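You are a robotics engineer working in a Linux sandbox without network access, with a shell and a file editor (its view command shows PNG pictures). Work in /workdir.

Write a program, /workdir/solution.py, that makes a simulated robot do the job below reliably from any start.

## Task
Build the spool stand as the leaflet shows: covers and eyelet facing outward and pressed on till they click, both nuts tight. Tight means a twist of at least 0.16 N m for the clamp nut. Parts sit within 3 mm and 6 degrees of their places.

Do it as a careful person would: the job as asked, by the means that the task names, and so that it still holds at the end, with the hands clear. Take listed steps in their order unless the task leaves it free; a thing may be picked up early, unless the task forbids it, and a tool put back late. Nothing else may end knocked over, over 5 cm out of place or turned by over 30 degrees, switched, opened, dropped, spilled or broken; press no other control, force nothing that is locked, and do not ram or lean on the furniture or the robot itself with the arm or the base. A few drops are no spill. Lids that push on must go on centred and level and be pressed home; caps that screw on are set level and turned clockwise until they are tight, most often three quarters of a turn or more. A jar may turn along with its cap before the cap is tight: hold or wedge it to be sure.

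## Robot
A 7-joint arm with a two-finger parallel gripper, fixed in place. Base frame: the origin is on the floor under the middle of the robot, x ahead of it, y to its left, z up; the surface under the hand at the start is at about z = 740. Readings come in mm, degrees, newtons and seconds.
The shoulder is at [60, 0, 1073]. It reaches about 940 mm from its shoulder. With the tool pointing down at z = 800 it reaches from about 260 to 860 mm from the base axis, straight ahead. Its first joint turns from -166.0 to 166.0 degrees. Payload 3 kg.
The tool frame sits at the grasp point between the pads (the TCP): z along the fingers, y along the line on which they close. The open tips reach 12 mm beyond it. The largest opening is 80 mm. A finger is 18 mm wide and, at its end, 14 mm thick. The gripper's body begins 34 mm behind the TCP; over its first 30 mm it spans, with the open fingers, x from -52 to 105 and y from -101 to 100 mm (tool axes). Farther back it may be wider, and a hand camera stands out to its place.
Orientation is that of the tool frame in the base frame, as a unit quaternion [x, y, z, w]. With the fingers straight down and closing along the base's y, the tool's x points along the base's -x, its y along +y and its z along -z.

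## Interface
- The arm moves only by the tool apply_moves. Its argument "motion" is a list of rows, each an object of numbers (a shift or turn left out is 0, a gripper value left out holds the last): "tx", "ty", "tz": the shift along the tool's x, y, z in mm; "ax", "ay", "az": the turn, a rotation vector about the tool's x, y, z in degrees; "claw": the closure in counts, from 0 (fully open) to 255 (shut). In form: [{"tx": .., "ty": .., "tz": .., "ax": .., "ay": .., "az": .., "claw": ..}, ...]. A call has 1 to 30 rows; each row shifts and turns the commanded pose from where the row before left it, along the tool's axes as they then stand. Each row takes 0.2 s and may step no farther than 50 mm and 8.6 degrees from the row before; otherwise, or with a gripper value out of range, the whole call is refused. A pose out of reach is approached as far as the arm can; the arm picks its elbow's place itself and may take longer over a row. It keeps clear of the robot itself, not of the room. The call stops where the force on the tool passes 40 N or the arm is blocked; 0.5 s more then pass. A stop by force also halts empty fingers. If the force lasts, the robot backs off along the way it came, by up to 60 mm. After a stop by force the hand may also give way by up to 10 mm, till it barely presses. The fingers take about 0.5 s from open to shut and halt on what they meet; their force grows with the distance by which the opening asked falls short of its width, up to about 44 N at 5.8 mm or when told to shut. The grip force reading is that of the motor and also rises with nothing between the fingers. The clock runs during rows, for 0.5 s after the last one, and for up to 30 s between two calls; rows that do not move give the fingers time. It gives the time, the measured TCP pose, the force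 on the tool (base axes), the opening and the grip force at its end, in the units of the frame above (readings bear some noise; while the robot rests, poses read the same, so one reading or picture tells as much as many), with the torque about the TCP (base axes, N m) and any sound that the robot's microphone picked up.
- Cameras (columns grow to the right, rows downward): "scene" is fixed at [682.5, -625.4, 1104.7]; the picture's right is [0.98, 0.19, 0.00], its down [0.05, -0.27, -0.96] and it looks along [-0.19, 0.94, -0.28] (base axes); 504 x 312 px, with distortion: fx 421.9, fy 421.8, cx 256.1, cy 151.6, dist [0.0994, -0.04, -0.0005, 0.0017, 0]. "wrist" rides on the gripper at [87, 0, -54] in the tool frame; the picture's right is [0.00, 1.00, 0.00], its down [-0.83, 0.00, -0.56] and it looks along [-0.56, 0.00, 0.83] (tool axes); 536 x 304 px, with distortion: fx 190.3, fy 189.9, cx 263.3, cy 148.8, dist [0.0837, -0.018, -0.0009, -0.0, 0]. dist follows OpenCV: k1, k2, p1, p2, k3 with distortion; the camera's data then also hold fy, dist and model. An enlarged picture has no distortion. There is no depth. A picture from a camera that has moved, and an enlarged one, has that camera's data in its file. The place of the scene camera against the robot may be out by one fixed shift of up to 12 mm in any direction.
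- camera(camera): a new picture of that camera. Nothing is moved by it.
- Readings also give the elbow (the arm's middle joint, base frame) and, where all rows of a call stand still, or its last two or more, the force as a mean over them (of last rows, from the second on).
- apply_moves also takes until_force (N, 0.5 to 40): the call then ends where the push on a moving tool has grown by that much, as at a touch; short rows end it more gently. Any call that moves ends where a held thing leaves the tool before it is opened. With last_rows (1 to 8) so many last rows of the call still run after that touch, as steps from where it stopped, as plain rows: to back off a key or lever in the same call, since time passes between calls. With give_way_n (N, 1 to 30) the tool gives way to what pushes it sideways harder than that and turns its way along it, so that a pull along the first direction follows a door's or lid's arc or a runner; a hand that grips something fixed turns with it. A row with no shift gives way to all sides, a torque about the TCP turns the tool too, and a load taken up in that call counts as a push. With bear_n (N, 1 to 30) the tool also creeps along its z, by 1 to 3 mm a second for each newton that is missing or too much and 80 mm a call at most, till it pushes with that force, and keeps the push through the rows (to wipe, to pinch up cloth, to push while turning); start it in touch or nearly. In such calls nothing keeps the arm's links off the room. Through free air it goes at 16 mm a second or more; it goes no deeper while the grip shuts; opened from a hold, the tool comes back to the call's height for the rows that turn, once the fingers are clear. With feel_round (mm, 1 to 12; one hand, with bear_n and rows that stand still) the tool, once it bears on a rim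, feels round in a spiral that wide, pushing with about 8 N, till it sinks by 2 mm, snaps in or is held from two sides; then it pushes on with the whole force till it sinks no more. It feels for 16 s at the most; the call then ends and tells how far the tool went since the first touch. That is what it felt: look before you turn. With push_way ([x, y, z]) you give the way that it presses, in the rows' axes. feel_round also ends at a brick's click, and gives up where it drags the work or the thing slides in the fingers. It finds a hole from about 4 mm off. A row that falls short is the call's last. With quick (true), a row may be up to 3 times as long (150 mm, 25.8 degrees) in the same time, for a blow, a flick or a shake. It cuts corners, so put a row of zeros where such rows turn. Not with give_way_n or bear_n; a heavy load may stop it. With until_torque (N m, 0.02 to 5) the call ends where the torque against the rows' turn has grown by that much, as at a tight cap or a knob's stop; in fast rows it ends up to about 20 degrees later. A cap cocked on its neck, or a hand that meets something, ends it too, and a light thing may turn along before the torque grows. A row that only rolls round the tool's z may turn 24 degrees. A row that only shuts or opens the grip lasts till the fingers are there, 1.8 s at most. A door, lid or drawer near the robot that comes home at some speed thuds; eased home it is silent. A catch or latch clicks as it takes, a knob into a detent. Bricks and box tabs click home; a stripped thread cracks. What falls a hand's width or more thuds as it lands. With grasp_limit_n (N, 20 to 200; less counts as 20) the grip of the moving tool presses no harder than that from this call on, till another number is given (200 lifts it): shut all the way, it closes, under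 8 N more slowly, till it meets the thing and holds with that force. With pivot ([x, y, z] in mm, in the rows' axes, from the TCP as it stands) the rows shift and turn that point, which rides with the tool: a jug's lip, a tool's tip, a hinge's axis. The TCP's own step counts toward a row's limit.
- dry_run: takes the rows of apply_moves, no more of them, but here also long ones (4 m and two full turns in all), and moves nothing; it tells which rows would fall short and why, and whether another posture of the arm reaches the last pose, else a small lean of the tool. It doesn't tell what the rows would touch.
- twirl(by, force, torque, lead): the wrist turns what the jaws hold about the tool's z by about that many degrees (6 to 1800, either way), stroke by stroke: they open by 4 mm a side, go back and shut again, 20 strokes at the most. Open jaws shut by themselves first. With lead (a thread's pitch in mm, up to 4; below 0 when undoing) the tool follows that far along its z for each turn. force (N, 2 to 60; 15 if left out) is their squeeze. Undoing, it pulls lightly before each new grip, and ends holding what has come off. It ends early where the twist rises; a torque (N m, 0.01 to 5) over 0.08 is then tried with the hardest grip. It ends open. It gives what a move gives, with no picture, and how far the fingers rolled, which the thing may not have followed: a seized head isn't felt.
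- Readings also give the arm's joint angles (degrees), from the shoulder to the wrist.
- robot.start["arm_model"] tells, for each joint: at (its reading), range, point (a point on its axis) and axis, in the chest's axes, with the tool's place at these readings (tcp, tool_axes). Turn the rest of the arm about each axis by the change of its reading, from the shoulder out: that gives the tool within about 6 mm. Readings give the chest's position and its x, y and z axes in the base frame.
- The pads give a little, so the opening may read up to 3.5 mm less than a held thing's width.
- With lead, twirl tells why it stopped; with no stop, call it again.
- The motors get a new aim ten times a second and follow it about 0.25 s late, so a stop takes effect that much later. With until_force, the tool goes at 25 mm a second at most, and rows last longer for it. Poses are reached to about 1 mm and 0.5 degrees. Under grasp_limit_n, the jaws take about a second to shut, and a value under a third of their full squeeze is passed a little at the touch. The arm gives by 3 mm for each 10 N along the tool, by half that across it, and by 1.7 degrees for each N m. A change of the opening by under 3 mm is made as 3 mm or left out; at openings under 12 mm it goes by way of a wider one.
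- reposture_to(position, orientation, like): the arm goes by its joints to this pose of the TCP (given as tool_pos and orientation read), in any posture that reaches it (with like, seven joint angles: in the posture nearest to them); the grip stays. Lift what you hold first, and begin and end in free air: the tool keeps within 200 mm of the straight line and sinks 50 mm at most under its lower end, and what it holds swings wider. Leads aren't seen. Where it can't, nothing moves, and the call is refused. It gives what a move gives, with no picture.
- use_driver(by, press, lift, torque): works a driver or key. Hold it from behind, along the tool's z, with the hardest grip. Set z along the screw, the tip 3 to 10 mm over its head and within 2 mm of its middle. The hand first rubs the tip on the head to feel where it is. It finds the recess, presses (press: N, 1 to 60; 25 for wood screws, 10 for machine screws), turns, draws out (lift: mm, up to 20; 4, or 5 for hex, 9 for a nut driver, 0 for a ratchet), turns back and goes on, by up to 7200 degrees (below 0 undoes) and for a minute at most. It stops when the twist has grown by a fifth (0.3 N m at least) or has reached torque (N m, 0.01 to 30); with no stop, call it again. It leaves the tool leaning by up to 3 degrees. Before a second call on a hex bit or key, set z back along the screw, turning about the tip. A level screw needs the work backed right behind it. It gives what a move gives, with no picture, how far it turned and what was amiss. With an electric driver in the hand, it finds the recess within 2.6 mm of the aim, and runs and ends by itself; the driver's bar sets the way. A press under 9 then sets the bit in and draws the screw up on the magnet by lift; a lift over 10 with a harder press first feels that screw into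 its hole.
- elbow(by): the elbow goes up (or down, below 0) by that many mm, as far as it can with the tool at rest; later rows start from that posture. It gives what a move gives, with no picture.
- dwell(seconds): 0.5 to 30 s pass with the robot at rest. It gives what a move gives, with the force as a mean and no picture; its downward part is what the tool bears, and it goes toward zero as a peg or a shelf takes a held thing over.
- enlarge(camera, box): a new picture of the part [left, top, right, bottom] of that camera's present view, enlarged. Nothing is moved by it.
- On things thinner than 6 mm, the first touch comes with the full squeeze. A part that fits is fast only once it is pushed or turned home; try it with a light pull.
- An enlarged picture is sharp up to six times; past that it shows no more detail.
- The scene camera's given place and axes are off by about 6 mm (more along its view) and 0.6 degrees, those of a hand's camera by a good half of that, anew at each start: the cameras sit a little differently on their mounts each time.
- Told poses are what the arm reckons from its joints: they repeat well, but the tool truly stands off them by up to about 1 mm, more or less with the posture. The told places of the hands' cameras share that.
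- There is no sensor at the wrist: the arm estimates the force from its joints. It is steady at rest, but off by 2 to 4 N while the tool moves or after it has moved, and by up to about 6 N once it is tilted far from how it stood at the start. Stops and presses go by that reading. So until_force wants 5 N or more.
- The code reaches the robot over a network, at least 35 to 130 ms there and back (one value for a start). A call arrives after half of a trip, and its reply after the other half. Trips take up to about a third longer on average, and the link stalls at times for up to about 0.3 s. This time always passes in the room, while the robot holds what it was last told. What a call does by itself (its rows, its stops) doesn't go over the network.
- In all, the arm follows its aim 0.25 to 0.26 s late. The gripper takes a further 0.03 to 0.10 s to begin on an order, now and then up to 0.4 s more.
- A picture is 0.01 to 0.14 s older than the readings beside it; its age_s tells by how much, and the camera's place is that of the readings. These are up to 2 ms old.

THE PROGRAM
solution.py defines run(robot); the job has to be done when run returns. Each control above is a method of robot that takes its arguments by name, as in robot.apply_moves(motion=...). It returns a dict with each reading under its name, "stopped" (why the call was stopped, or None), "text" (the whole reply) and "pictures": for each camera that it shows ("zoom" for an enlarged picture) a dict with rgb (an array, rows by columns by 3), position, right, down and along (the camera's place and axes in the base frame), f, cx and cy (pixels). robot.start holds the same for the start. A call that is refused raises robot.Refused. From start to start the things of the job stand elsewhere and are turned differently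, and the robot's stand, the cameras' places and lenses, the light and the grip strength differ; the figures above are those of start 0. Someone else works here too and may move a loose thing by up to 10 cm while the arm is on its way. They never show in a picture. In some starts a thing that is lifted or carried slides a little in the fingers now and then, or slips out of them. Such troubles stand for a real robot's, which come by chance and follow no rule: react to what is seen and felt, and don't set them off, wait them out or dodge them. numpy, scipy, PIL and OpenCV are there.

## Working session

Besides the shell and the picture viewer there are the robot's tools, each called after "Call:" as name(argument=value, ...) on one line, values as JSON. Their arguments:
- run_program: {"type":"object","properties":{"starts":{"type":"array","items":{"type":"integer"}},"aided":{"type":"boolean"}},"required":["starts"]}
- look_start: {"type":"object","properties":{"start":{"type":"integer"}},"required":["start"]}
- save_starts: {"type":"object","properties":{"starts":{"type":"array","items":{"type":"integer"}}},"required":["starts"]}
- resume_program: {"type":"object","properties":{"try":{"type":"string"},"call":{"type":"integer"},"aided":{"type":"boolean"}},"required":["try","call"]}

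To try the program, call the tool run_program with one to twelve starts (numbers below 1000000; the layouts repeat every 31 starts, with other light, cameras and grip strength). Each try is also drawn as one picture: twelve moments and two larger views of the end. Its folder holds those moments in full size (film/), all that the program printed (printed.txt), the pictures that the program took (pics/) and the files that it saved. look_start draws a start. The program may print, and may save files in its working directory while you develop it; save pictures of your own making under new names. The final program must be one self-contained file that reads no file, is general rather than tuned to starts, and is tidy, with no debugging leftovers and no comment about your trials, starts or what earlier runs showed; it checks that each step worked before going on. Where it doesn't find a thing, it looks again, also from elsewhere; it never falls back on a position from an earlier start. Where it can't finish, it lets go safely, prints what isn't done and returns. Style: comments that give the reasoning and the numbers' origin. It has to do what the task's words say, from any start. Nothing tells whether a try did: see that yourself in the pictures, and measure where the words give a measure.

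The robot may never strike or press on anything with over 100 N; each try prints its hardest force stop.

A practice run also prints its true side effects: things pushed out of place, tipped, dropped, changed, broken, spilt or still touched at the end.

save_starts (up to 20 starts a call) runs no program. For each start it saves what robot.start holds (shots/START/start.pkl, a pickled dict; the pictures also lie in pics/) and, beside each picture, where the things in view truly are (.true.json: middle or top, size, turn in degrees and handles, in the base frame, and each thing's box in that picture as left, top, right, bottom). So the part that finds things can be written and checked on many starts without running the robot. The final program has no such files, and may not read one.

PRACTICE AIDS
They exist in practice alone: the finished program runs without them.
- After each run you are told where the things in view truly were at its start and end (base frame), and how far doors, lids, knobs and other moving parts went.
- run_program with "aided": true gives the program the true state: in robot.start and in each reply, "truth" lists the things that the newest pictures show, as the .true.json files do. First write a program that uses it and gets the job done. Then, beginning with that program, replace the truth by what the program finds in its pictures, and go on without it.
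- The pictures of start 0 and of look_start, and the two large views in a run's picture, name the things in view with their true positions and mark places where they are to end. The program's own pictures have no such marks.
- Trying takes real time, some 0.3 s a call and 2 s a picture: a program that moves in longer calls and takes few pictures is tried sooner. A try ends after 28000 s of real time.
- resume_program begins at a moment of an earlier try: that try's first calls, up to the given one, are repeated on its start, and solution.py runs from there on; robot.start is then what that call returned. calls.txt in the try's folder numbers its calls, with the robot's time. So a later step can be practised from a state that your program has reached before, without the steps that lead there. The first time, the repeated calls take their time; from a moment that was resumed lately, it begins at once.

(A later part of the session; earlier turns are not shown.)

```bash
cd /workdir/dev; cat j_job.py
```

```text
from i_hand import *  # build:drop


# ---------------------------------------------------------------- the leaflet's steps

class Seat:
    """A place in the stand.

    host: the seat of the part that carries it, or None on the base. local: the part's pose there.
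    way, depth: the direction in the part's frame along which it goes in, and how far.
    short: how far before the seat it halts under a light push. finish: what then makes it fast.
    """

    def __init__(self, kind, host, local, way, depth, short=0.0, finish=None):
        self.kind = next(k for k in KINDS if k.name == kind)
        self.host, self.local, self.way, self.depth = host, local, way, depth
        self.short, self.finish = short, finish
        self.part, self.done, self.misses = None, False, 0


class Builder(Hand):
    def __init__(self, robot):
        super().__init__(robot)
        sides = (1, -1)
        rails = [Seat("rail", None, pose(axes(y=Z, z=s * X), (s * 21.4, 0, PLATE)), -Y, 12)
                 for s in sides]
        # The pads are wider than a bearing and meet the rail just before it does.
        bearings = [Seat("bearing", rail, pose(p=(s * PIN_X, PIN_Y, 5.15)), -Z, 12.85, 1.5)
                    for rail in rails for s in sides]
        # A cover is squeezed near its middle, where the rail is thick enough to back it.
        press_cover = functools.partial(self.squeeze, point=(15, 27, 9.3), thick=18.5)
        covers = [Seat("cover", rail, pose(p=(0, 12.4, 13.25)), -Z, 4.75, 1.5, press_cover)
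                  for rail in rails]
        bar = Seat("bar", None, pose(p=SHOULDER * Z), -Z, STUD_TOP - SHOULDER)
        # The thread takes when a nut is 6 mm above the bar.
        nuts = [Seat("nut", None, pose(p=(s * POST_X, 0, SHOULDER + 8)), -Z, 12, 6, self.tighten)
                for s in sides]
        guide = Seat("guide", None, pose(axes(y=Z, z=-Y), (0, SOCKET_Y + 5, PLATE)), -Y, 12)
        press_eyelet = functools.partial(self.squeeze, point=(0, 48, 9.2), thick=19)
        eyelet = Seat("eyelet", guide, pose(p=(0, 45, 2.9)), -Z, 7.1, 1.5, press_eyelet)
        self.seats = rails + bearings + covers + [bar] + nuts + [guide, eyelet]
        self.leeway = 40    # mm that the base may be slid, well within the 5 cm that the task allows

    def build(self):
        """Fills the seats in the leaflet's order, going back to any that a part has left."""
        setbacks = collections.Counter()
        while seat := next((s for s in self.seats if not s.done), None):
            step = seat if self.surveyed else "survey"
            try:
                if step is seat:
                    MARK(self, seat)  # build:dev
                    self.fill(seat)
                else:
                    self.survey()
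            except (Setback, self.robot.Refused) as setback:
                LOG('SETBACK', setback)  # build:dev
                setbacks[step] += 1
                if setbacks[step] == (10 if step is seat else 3):
                    raise
                with contextlib.suppress(Setback, self.robot.Refused):
                    self.recover()

    def withdraw(self):
        """Sets down whatever is still held, and lifts the hand clear."""
        def set_down():
            if self.held:
                self.put_away()

        def last_resort():
            if self.held:
                self.arm.nudge((TABLE - self.arm.place[2]) * Z, step=5, until_force=6)
                self.let_go()

        def lift():
            self.arm.nudge(max(0, TABLE + 160 - self.arm.place[2]) * Z, step=20)

        self.bumped = False
        for step in (self.recover, set_down, self.get_out, last_resort, lift):
            with contextlib.suppress(Setback, self.robot.Refused):
                step()

    def fill(self, seat):
        if not self.held and not any(s.part for s in self.seats):
            self.draw_base_near()
        if seat.part is None:
            if seat.kind.name == "cover" and not self.held:
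                # Once the cover has clicked on there is no getting at the bearings.
                self.confirm([s for s in self.seats if s.host is seat.host and s.done])
            self.insert(seat)
        if seat.finish:
            seat.finish(seat)
        self.confirm([seat])
        seat.done = True

    def draw_base_near(self):
        """Slides the base by its near post, if the arm could hardly reach over the far one."""
        arm = self.arm
        posts = np.array([self.base @ pose(DOWN, (s * POST_X, 0, 26)) for s in (1, -1)])
        spare = arm.reach.posture(posts)[0]
        if spare.min() > 25 or self.leeway < 5:
            return
        way = level(arm.reach.shoulder - posts[spare.argmin(), :3, 3])
        tools = np.array([posts[spare.argmax()] @ pose(turn(Z, a)) for a in (0, 180)])
        hold = inverse(self.base) @ tools[self.planner().hand_cost(tools).argmin()]
        self.travel(shifted(self.base @ hold, 55 * Z), 24)
        self.locate_base(self.base[:3, 3])
        self.approach(self.base @ hold, -Z, (24, 0))
        arm.jaws(0)
        before = arm.place
        # It slides at about 8 N.
        arm.nudge(way * min(self.leeway, 38 - spare.min()), step=4, until_force=25)
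        self.leeway -= np.linalg.norm(arm.place - before)
        self.place_base(shifted(self.base, (arm.place - before) * (1, 1, 0)))
        arm.jaws(24)
        self.way_out = [arm.place + 50 * Z]
        self.get_out()
        self.find_base_again()

    # ---- where things belong

    def home(self, seat, lean=0.0):
        """The part's pose in its seat, with the rail or guide that carries it leaning inward."""
        return (self.leaning(seat.host, lean) if seat.host else self.base) @ seat.local

    def leaning(self, seat, lean):
        """A rail or guide tipped inward in its socket, about the middle of its foot."""
        T = seat.part.pose
        return turned(T, turn(-T[:3, 0], lean - np.degrees(np.arcsin(T[2, 2]))), apply(T, 5 * Y))

    def locate_host(self, seat):
        """Looks at the base, and at the rail or guide, which have play in their sockets."""
        view = self.locate_base(self.home(seat)[:3, 3])
        if seat.host:
            part = seat.host.part
            T, quality = best_fit(part.shape, [self.leaning(seat.host, a) for a in (-2.5, 0, 2.5)], [view],
                                  (0.4, 0.15, 0.7, 1.5, 0.5, 0.3), (1.5, 1, 0.7, 0.5),
                                  self.screens(part), part.pose[:3, :3])
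            LOG('  host', round(quality, 2), (apply(inverse(part.pose) @ T, seat.local[:3, 3]) - seat.local[:3, 3]).round(2), rotation_vector((inverse(self.home(seat.host)) @ T)[:3, :3]).round(1))  # build:dev
            SHOW('host', view, [(part.shape, T), (BASE, self.base)], self.screens(part))  # build:dev
            KEEP('host', view, kind=part.kind.name, T=T, base=self.base, tool=self.arm.pose, opening=self.arm.opening)  # build:dev
            if quality < 0.3:
                seat.host.done = False
                raise Setback(f"the {part.kind.name} isn't in its place")
            part.pose, part.seat = T, inverse(self.base) @ T
        return view

    def confirm(self, seats):
        """Looks whether these parts, all on one side, are in their seats; in doubt, from elsewhere."""
        if self.held:
            self.put_away()
        middle = np.mean([apply(self.home(s), s.kind.shape.middle) for s in seats], axis=0)
        # An end of the bar or a nut shows from any side, the others best from outside.
        faced = seats[0].kind.built_up is Y
        out = self.home(seats[0])[:3, 2] if faced else -middle
        asides = np.arange(-80, 81, 20) if faced else np.arange(-180, 180, 20)
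        tools = np.array([pose(upright(heading(-out) + a), (*middle[:2], TABLE + 100)) for a in asides])
        cost = (self.planner().hand_cost(tools) + faced * (asides / 50) ** 2
                + [swing(T, self.arm.pose) / 200 for T in tools])
        for _ in range(2):
            self.travel(tools[cost.argmin()], 80)
            cost += 20 * (abs(wrap(asides - asides[cost.argmin()])) < 40)
            self.locate_host(seats[0])
            # A bearing that is still on its pin gets pushed home by the cover.
            astray = {seat: off for seat in seats
                      if (off := self.sight(seat)) > (7 if seat.kind.name == "bearing" else 2.5)}
            if not (seats := list(astray)):
                return
        for seat, off in astray.items():
            seat.done = False
            if np.isinf(off) or not seat.finish:
                self.vacate(seat)
        raise Setback(f"the {seats[0].kind.name} isn't in its seat")

    def sight(self, seat):
        """How far a part is seen to be from its seat; infinite if it isn't seen at all."""
        part, shape = seat.part, seat.kind.shape
        home = seat.host.part.pose @ seat.local if seat.host else self.home(seat)
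        way = home[:3, :3] @ seat.way
        view = self.close_up(apply(home, shape.hull), 10)
        fits = [fit(shape, shifted(home, -out * way), [view], (0.5, 0.5, 0.5, 1.5, 1, 1),
                    (1.5, 1, 0.7, 0.5), self.screens(part), home[:3, :3])
                for out in np.arange(0, seat.depth, 2)]
        offs = [np.linalg.norm(apply(T, shape.middle) - apply(home, shape.middle)) for T, _ in fits]
        # The arm has felt it go in, so a place farther out has to fit clearly better.
        best = np.argmax([quality - 0.12 * (off > 2.5) for (_, quality), off in zip(fits, offs)])
        T, quality = fits[best]
        LOG('  confirm', seat.kind.name, round(quality, 2), (apply(inverse(home) @ T, shape.middle) - shape.middle).round(1), rotation_vector((inverse(home) @ T)[:3, :3]).round(1))  # build:dev
        SHOW('confirm', view, [(shape, T)], self.screens(part))  # build:dev
        KEEP('confirm', view, kind=part.kind.name, T=T, home=home, tool=self.arm.pose, opening=self.arm.opening)  # build:dev
        if quality < 0.4:
            return np.inf
        part.pose, part.seat = T, inverse(self.base) @ T
        return offs[best]

    def vacate(self, seat):
        for other in self.seats:
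            if other.part and other.host is seat:
                self.vacate(other)
        self.forget(seat.part)
        seat.part, seat.done = None, False

    # ---- building in

    def insert(self, seat):
        """Fetches a part, slides it in as far as it goes under a light push, and lets go."""
        arm, kind = self.arm, seat.kind
        spins = [pose(turn(Z, a)) for a in range(0, 360, 15 if kind.name == "nut" else 360)]
        goals = self.home(seat) @ np.array(spins)
        part = self.fetch(kind, goals)
        spin = spins[self.planner(part).hand_cost(goals @ self.grasp.tool, 2).argmin()]
        way = self.home(seat)[:3, :3] @ seat.way
        self.travel(shifted(self.home(seat) @ spin @ self.grasp.tool, 42 * Z - (seat.depth + 4) * way))
        self.inspect()
        if not self.grasp.final:
            raise Setback(f"the {kind.name} has slid in the fingers")
        self.locate_host(seat)
        # A rail or guide tips 2.5 degrees before its socket holds it, so the part comes at that lean.
        home = self.home(seat, 2.5)
        tool, way = home @ spin @ self.grasp.tool, home[:3, :3] @ seat.way
        self.approach(shifted(tool, -(seat.depth + 4) * way), -Z, (12, 3, 0))
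        arm.settle(shifted(tool, -(seat.depth + 3) * way), 0.4)
        self.way_out.insert(0, arm.place)
        LOG('  before', ((arm.place - tool[:3, 3]) @ tool[:3, :3]).round(2), rotation_vector(arm.pose[:3, :3] @ tool[:3, :3].T).round(2), arm.joints)  # build:dev
        if not (self.slide_on if seat.host else self.lower_in)(seat, tool, way):
            seat.misses += 1
            # A second miss suggests that the part doesn't lie in the fingers as it seems to.
            self.grasp.known = seat.misses % 2 == 1
            raise Setback(f"the {kind.name} didn't go in")
        self.let_go()
        seat.part = part
        part.pose = shifted(self.home(seat), -seat.short * way)
        part.seat = inverse(self.base) @ part.pose

    def lower_in(self, seat, tool, way):
        """Lowers the held part into a socket or over a stud; whether it got there."""
        left = self.creep(shifted(tool, 3 * way), way, 4, slack=3 + seat.short + 2) - 3
        LOG('  left', round(left, 2), round(self.push, 1))  # build:dev
        self.ease(way)
        return left < seat.short + 2.5

    def slide_on(self, seat, tool, way):
        """Slides the held part onto a rail or into the guide; whether it got there.

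        These lean away under the lightest push. They are let back upright before the fingers
        open, or they would spring back and throw the part off.
        """
        arm, height = self.arm, self.held.middle[2] - TABLE - PLATE - 5
        # The guide is the more yielding, and jams the eyelet in its hole if it is pushed far.
        limit, beyond, play = (3, 0.3, 2) if seat.kind.name == "eyelet" else (3.5, 1.5, 1)
        across = np.cross(way, Z)
        for aside in (0 * Z, -Z, Z, across, -across):
            aim = shifted(tool, 0.9 * aside)
            if aside.any():
                arm.nudge((tool[:3, 3] - arm.place - (seat.depth + 2) * way) @ way * way, step=2)
                arm.settle(shifted(aim, -(seat.depth + 2) * way), 0.4)
            left = self.creep(shifted(aim, beyond * way), way, limit) - beyond
            # What the tool has gone beyond the part's halt, its host has leaned.
            lean, gap = 2.5 + np.degrees((seat.short - left) / height), seat.short + left
            # An eyelet on the rim halts 4 mm early. A cover's way is too short to tell by that.
            if seat.kind.name != "eyelet":
                seen, gap = self.gap(seat)
                LOG('  by feel', round(lean, 1), 'seen', round(seen, 1))  # build:dev
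                lean = max(lean, seen)
            LOG('  left', round(left, 2), round(self.push, 1), 'lean', round(lean, 1), 'gap', round(gap, 1))  # build:dev
            # A bearing that is more than half on stays there, and the cover takes it home.
            if gap < (4.5 if seat.kind.name == "bearing" else seat.short + 1.7):
                arm.settle(shifted(arm.pose, -height * np.radians(np.clip(lean - play, 0, 8)) * way), 0.4)
                self.carry()
                LOG('  eased', np.round(self.gap(seat), 1), self.arm.force)  # build:dev
                return True
        return False

    def gap(self, seat):
        """How far the rail or guide leans inward, and how far the held part is from home on it."""
        host = seat.host.part
        view = self.close_up(np.vstack([apply(p.pose, p.shape.hull) for p in (host, self.held)]))
        starts = [self.leaning(seat.host, a) for a in range(-2, 15, 2)]
        T = best_fit(host.shape, starts, [view], (0.3, 0.15, 0.4, 1.2, 0.7, 0.3), (1, 0.7, 0.5),
                     self.screens(host), host.pose[:3, :3])[0]
        SHOW('gap', view, [(host.shape, T), (self.held.shape, self.held.pose)], self.screens(host))  # build:dev
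        middle = apply(inverse(T @ seat.local), self.held.middle) - seat.kind.shape.middle
        return np.degrees(np.arcsin(T[2, 2])), middle[2]

    def squeeze(self, seat, point, thick):
        """Presses a push fit home between the jaws: the stand is too light to push against.

        point: the TCP in the frame of the rail or guide. thick: the two together, once home.
        """
        def tools():
            T = seat.host.part.pose
            # Where the leaflet is near, the hand has to lean away from it a little.
            return np.array([pose(turn(T[:3, 0], -lean) @ axes(y=s * level(T[:3, 2]), z=-Z), apply(T, point))
                             for lean in (0, 5, 10) for s in (1, -1)])

        arm = self.arm
        cost = self.planner().hand_cost(tools(), 1) + np.repeat((0, 5, 10), 2)
        if np.isinf(cost).all():
            raise Setback(f"no room to press the {seat.kind.name} on")
        self.travel(shifted(tools()[cost.argmin()], 50 * Z), thick + 16)
        self.locate_host(seat)
        self.approach(tools()[cost.argmin()], -Z, (10, 0))
        clicks = arm.clicks
        for opening in (thick + 7, thick + 3.5, thick, 0):
            squeezed = arm.jaws(opening)
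            LOG('  squeeze', opening, arm.opening, arm.reply['grasp_force'], arm.force, arm.clicks)  # build:dev
        for opening in (thick + 4, thick + 12):
            arm.jaws(opening)
        self.get_out()
        if squeezed < thick - 3:
            self.vacate(seat)
            raise Setback(f"the {seat.kind.name} has fallen off")
        # With no click, it must have clicked already: the catch holds it 1.4 mm farther out.
        if arm.clicks == clicks and squeezed > thick + 0.6:
            raise Setback(f"the {seat.kind.name} didn't click")

    def tighten(self, seat):
        """Screws a nut down till the twist has thrice risen to 0.2 N m, a quarter over what is asked.

        The reading is rough, so a last stroke follows in which the pads slip on the knurl under
        the hardest grip. That takes 0.2 to 0.3 N m, too little to harm the thread.
        """
        arm = self.arm
        # The tips stay 5 mm over the bar, and so clear the cover's slope as they come round.
        place = self.home(seat)[:3, 3] + (TIP + 5) * Z
        tools = np.array([pose(upright(-yaw), place) for yaw in range(0, 360, 5)])
        tools = tools[np.argsort(arm.reach.posture(tools)[3])]
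        free = ndimage.label(self.planner(seat.part).hand_cost(tools) < 14)[0]
        arc = tools[free == np.bincount(free, minlength=2)[1:].argmax() + 1][1:-1]
        # A twirl may swing either way from where it begins, so that is the middle of the free arc.
        stroke = min(5 * (len(arc) // 2), 150)
        if stroke < 30:
            raise Setback("no room to turn the nut")
        self.travel(shifted(arc[len(arc) // 2], 25 * Z), 30)
        self.locate_base(place)
        start = pose(arc[len(arc) // 2][:3, :3], self.home(seat)[:3, 3] + (TIP + 5) * Z)
        self.approach(start, -Z, (8, 0))
        stops = 0
        # The nut needs five and a half turns; after nine, only slipping pads can be the reason.
        for _ in range(9 * 360 // stroke):
            arm.settle(start, 0.5)
            if not 19 < arm.jaws(0) < 26:
                arm.jaws(32)
                self.vacate(seat)
                raise Setback("the nut isn't on its stud")
            # Its own sideways pull has centred the fingers on the nut.
            start[:2, 3] += 0.5 * (arm.place - start[:3, 3])[:2]
            if stops == 3:
                break
            arm.read(self.robot.twirl(by=stroke, force=15, torque=0.2, lead=1))
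            stops += "twist" in str(arm.reply["stopped"])
            LOG('  twirl', stroke, arm.reply.get('fingers rolled'), arm.reply.get('strokes'), stops, arm.opening, arm.force, arm.place, arm.joints)  # build:dev
            arm.jaws(31)
            self.move(arm.sweep(arm.pose, start))
        arm.jaws(0)
        arm.send([{"az": 6.0}] * (min(stroke, 60) // 6) + [{"tz": 0}] * 2)
        LOG('  slip', arm.torque, arm.reply['grasp_force'])  # build:dev
        arm.jaws(31)
        self.get_out()
```

```bash
cd /workdir/dev; mkdir -p bak4; cp [a-k]_*.py z_dev.py bak4/; cat t16.py; cat t13.py; cat t_lib.py; cat t_state.py; ls ../runs | tail -30; grep -h -E "grip |put |before " ../runs/036_*/log.txt | python3 -c "
import sys,re,numpy as np
J=[]
for l in sys.stdin:
    m=re.findall(r'\[([^\]]*)\]',l)[-1].split()
    if len(m)==7: J.append([float(x) for x in m])
J=np.array(J); print(len(J)); print(np.percentile(J,[0,1,10,50,90,99,100],axis=0).round())"
```

```text
from t_lib import *
from t7 import picmap,truths
import t_state,e_find
e_find.LOG=lambda *a:0
np.set_printoptions(suppress=True,linewidth=200,precision=1)
run,name,a,b=sys.argv[1],sys.argv[2],int(sys.argv[3]),int(sys.argv[4]); K=KN[name]
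c=t_state.load(run,max(x for x in (int(f.split('_')[-1][:-4]) for f in glob.glob(f'/workdir/runs/{run}/state_*.bin')) if x<=a)); pm=picmap(run); TR=truths(run)
P=np.array(eval(sys.argv[5]),float); ims=[]; n=0
for call in sorted(pm):
    if a<=call<=b:
        v=View(pic(run,pm[call]),c.mount); v.add_screen(fingers(80),v.told@inverse(c.camera),1.2)
        if not v.inside(v.project(P),K.shape.radius*v.scale(P)*.7): continue
        seeds=[s for s,_ in blobs([v],name,c.grey,TABLE+16,*K.patch_sides())]+[s for s,_ in blobs([v],"steel",c.grey,TABLE+16,(5,28),(15,36)) if name=="bearing" and c.rests.at(s)==TABLE]
        near=[s for s in seeds if np.linalg.norm((s-P)[:2])<20]
        out=f'{call} sc{v.scale(P):.1f} steep{unit(v.eye-P)[2]:.2f} seeds{len(seeds)} near{len(near)}'
        if near and v.scale(P)>2.5:
            t=time.time(); T,m=recognise(K,near[0],v,[],c.grey,c.ground)
            if T is not None:
                out+=f' merit{m:.2f} {apply(T,K.shape.middle)} {T[2,:3].round(2)*100} {time.time()-t:.1f}s'
                ims.append(cv2.resize(overlay(v,[(K.shape,T)]),(402,228)))
        print(out); n+=1
        if n>int(sys.argv[6]): break
if ims:
    ims=(ims+[ims[0]*0]*8)[:8]; Image.fromarray(np.vstack([np.hstack(ims[i:i+4]) for i in (0,4)])).save('/workdir/pics/a.png')
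from t_lib import *
import ast,re,os
np.set_printoptions(suppress=True,linewidth=200,precision=1)
for d in sorted(glob.glob('/workdir/runs/03[0-3]_start*')):
    if not os.path.exists(d+'/truth.txt'): continue
    L=open(d+'/log.txt').read().split('\n')
    k=[i for i,l in enumerate(L) if 'STEP 12' in l]
    if not k: continue
    tr={int(l.split(' ',1)[0]):ast.literal_eval(l.split(' ',1)[1]) for l in open(d+'/truth.txt')}
    out=[]
    for l in L[k[0]:]:
        if ' eased ' in l or ' left ' in l and 'lean' in l:
            c=int(l.split()[1][1:]); t=tr.get(c,[])
            g=[x for x in t if x[0]=='guide']; e=[x for x in t if x[0]=='eyelet']
            out.append(f"{' '.join(l.split()[2:])[:34 if 'left' in l else 16]} T{g[0][5] if g else '?'}/{e[0][5] if e else '?'}")
        if 'squeeze 0' in l: out.append('=> '+l.split()[4]+'\n     ')
    print(os.path.basename(d),' | '.join(out).rstrip())
import pickle,json,sys,time,glob
from PIL import Image
from h_cell import *
from rect import H,V,save,g
KN={k.name:k for k in KINDS}
def pic(run,n):
    f=glob.glob(f'/workdir/runs/{run}/pics/{n:03d}_*.png')[0]
    d=json.load(open(f[:-3]+'json')); d['rgb']=np.array(Image.open(f).convert('RGB')); return d
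def overlay(v,L,sc=1,gam=.7,screens=()):
    im=cv2.resize(g(v.rgb,gam),None,fx=sc,fy=sc,interpolation=cv2.INTER_CUBIC)
    for S,T in L:
        for p in v.visible_edges(S,T,screens)[1]: cv2.circle(im,tuple(np.round((p+.5)*sc-.5).astype(int)),1,(255,0,0) if S is not EYELET else (0,255,255),-1)
    return im
def kept(run,tag=None,kind=None):
    out=[]
    with open(f'/workdir/runs/{run}/keep.pkl','rb') as f:
        while True:
            try: d=pickle.load(f)
            except EOFError: break
            if tag in (None,d['tag']) and kind in (None,d.get('kind')):
                d['pic']['rgb']=cv2.imdecode(d['pic']['rgb'],1); v=View(d['pic'],d['mount'])
                if 'tool' in d: v.add_screen(fingers(round(d['opening'])),d['tool'],1.2)
                d['view']=v; d['run']=run; out.append(d)
    return out
import sys,pickle,zlib,types,glob,time
import numpy as np
sys.path.insert(0,'/workdir/dev')
import z_dev
from j_job import *
import d_arm,e_find,h_cell,i_hand,j_job
np.set_printoptions(suppress=True,linewidth=200,precision=2)
class R:
    class Refused(Exception): pass
def load(run,call=None):
    if call is None: call=max(int(f.split('_')[-1][:-4]) for f in glob.glob(f'/workdir/runs/{run}/state_*.bin'))
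    S=pickle.loads(zlib.decompress(open(f'/workdir/runs/{run}/state_{call}.bin','rb').read()))
    r=R(); r.start=S['start']; c=Builder(r); KIND={k.name:k for k in KINDS}
    for n in 'mount grey boards base leaflet camera lens frame'.split(): setattr(c,n,S[n])
    c.fixed=Heights(S['fixed'].astype(np.float32)); c.rests=Heights(S['rests'].astype(np.float32))
    for n,T,seat in S['parts']:
        c.parts.append(Part(KIND[n],T)); c.parts[-1].seat=seat
    for s,(i,done) in zip(c.seats,S['seats']): s.part,s.done=None if i is None else c.parts[i],done
    return c
def drawmap(c,out='/workdir/pics/a.png',extra=None):
    h=np.maximum(c.heights().z,c.rests.z)
    im=cv2.applyColorMap(np.clip((h-740)*4,0,255).astype(np.uint8),cv2.COLORMAP_TURBO)
    im=im[100:620,350:900][::-1,::-1]
    cv2.imwrite(out,cv2.resize(im,None,fx=1.6,fy=1.6,interpolation=cv2.INTER_NEAREST))
030_start9
031_start6
032_start2
032_start4
033_start10
033_start12
033_start13
033_start14
033_start16
033_start19
033_start2
033_start4
033_start5
033_start7
033_start8
033_start9
034_start19
035_start19
036_start0
036_start1
036_start12
036_start15
036_start17
036_start18
036_start19
036_start2
036_start3
036_start4
036_start8
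036_start9
687
[[ -73.   20.  -65.   35.  -99.   -6. -181.]
 [ -55.   25.  -51.   56.  -84.   18. -166.]
 [ -35.   35.  -16.   75.  -60.   29. -132.]
 [  10.   53.   25.  101.  -26.   46.  -44.]
 [  60.   70.   53.  123.   38.   78.   60.]
 [  90.   83.   64.  138.   75.   98.  105.]
 [ 105.   87.   72.  147.   96.  109.  110.]]
```

```bash
cd /workdir/runs; grep -n -B12 -A8 "fell short" 036_start1/log.txt | cut -c1-220 | head -80
```

```text
355-2107 #1347 confirm nut 0.94 [-0.1 0 -0.1] [0.8 0.3 0]
356-2108 #1348 STEP 11 guide 3257
357-2108 #1348 plan guide 5.9 w 23.8 tcp [0 49 15] z [0 -0.74 -0.67] cam 0.74 to ([671 10 748] [0 1 0])
358-2124 #1351 locate guide 5 0.95 [-0.8 -1.6 0] [239.9 394.4 753.1] [0 0 1]
359-2132 #1358 grip -0.9 37.1 [-0.35 -0.24 -0.24] [-0.1 -0.3 0.1] [-1.7 1.1 0.7] [72.7 26.2 7.6 141.2 -87.7 50.4 -17.2]
360-2138 #1361 ! stopped in row 11: the held thing left the tool; the commanded pose is now the measured one [-0.9 1.7 0.8]
361-2138 #1361 SETBACK stopped in row 11: the held thing left the tool; the commanded pose is now the measured one
362-2139 #1362 STEP 11 guide 3293
363-2140 #1363 SETBACK no free way
364-2141 #1364 STEP 11 guide 3295
365-2146 #1365 ! None {'out of reach approached as far as the arm can': 'row 19 (row 19: joint 2 7 at its end (1 is at the shoulder); short by 4.0 mm and 4.0 degrees)'} [0.0 0.8 1.7]
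366-2147 #1366 ! None {'out of reach approached as far as the arm can': 'row 1 (row 1: joint 2 7 at its end (1 is at the shoulder); short by 8.0 mm and 8.0 degrees)'} [0.8 0.6 1.2]
367:2147 #1366 SETBACK the arm fell short
368-2147 #1367 STEP 11 guide 3299
369-2160 #1387 seed guide [384 245] 0.71 ([383.6 235.7 744.9] [0 0 -1])
370-2160 #1387 plan guide 6.2 w 23.8 tcp [0 47 -7] z [0 -0.63 0.78] cam 0.63 to ([474 458 748] [0 1 0])
371-2175 #1390 locate guide 5 0.97 [-0.7 0.1 0] [382.9 235.8 745] [0 0 -1]
372-2175 #1390 plan guide 9.0 w 56.6 tcp [-2.5 28.6 -5.5] z [0.5 0 0.87] cam 0.5 to ([435 427 758] [0 0 -1])
373-2203 #1393 locate guide 5 0.97 [1.5 0 0] [384.4 235.8 745] [0 0 -1]
374-2210 #1400 grip -0.9 37.3 [-0.6 0.84 -0.11] [-0.1 -0.1 0.1] [0.1 2.9 -0.4] [-32.7 62 62.7 127.3 -54.2 72.1 44.3]
375-2216 #1404 inspect 0.9 0.89 0.98 0.2 [([0.8 0.2 0.5] [0.2 -0.8 -0.1]) ([1.6 0.3 -0.1] [0.4 -1 -0.1])]
```

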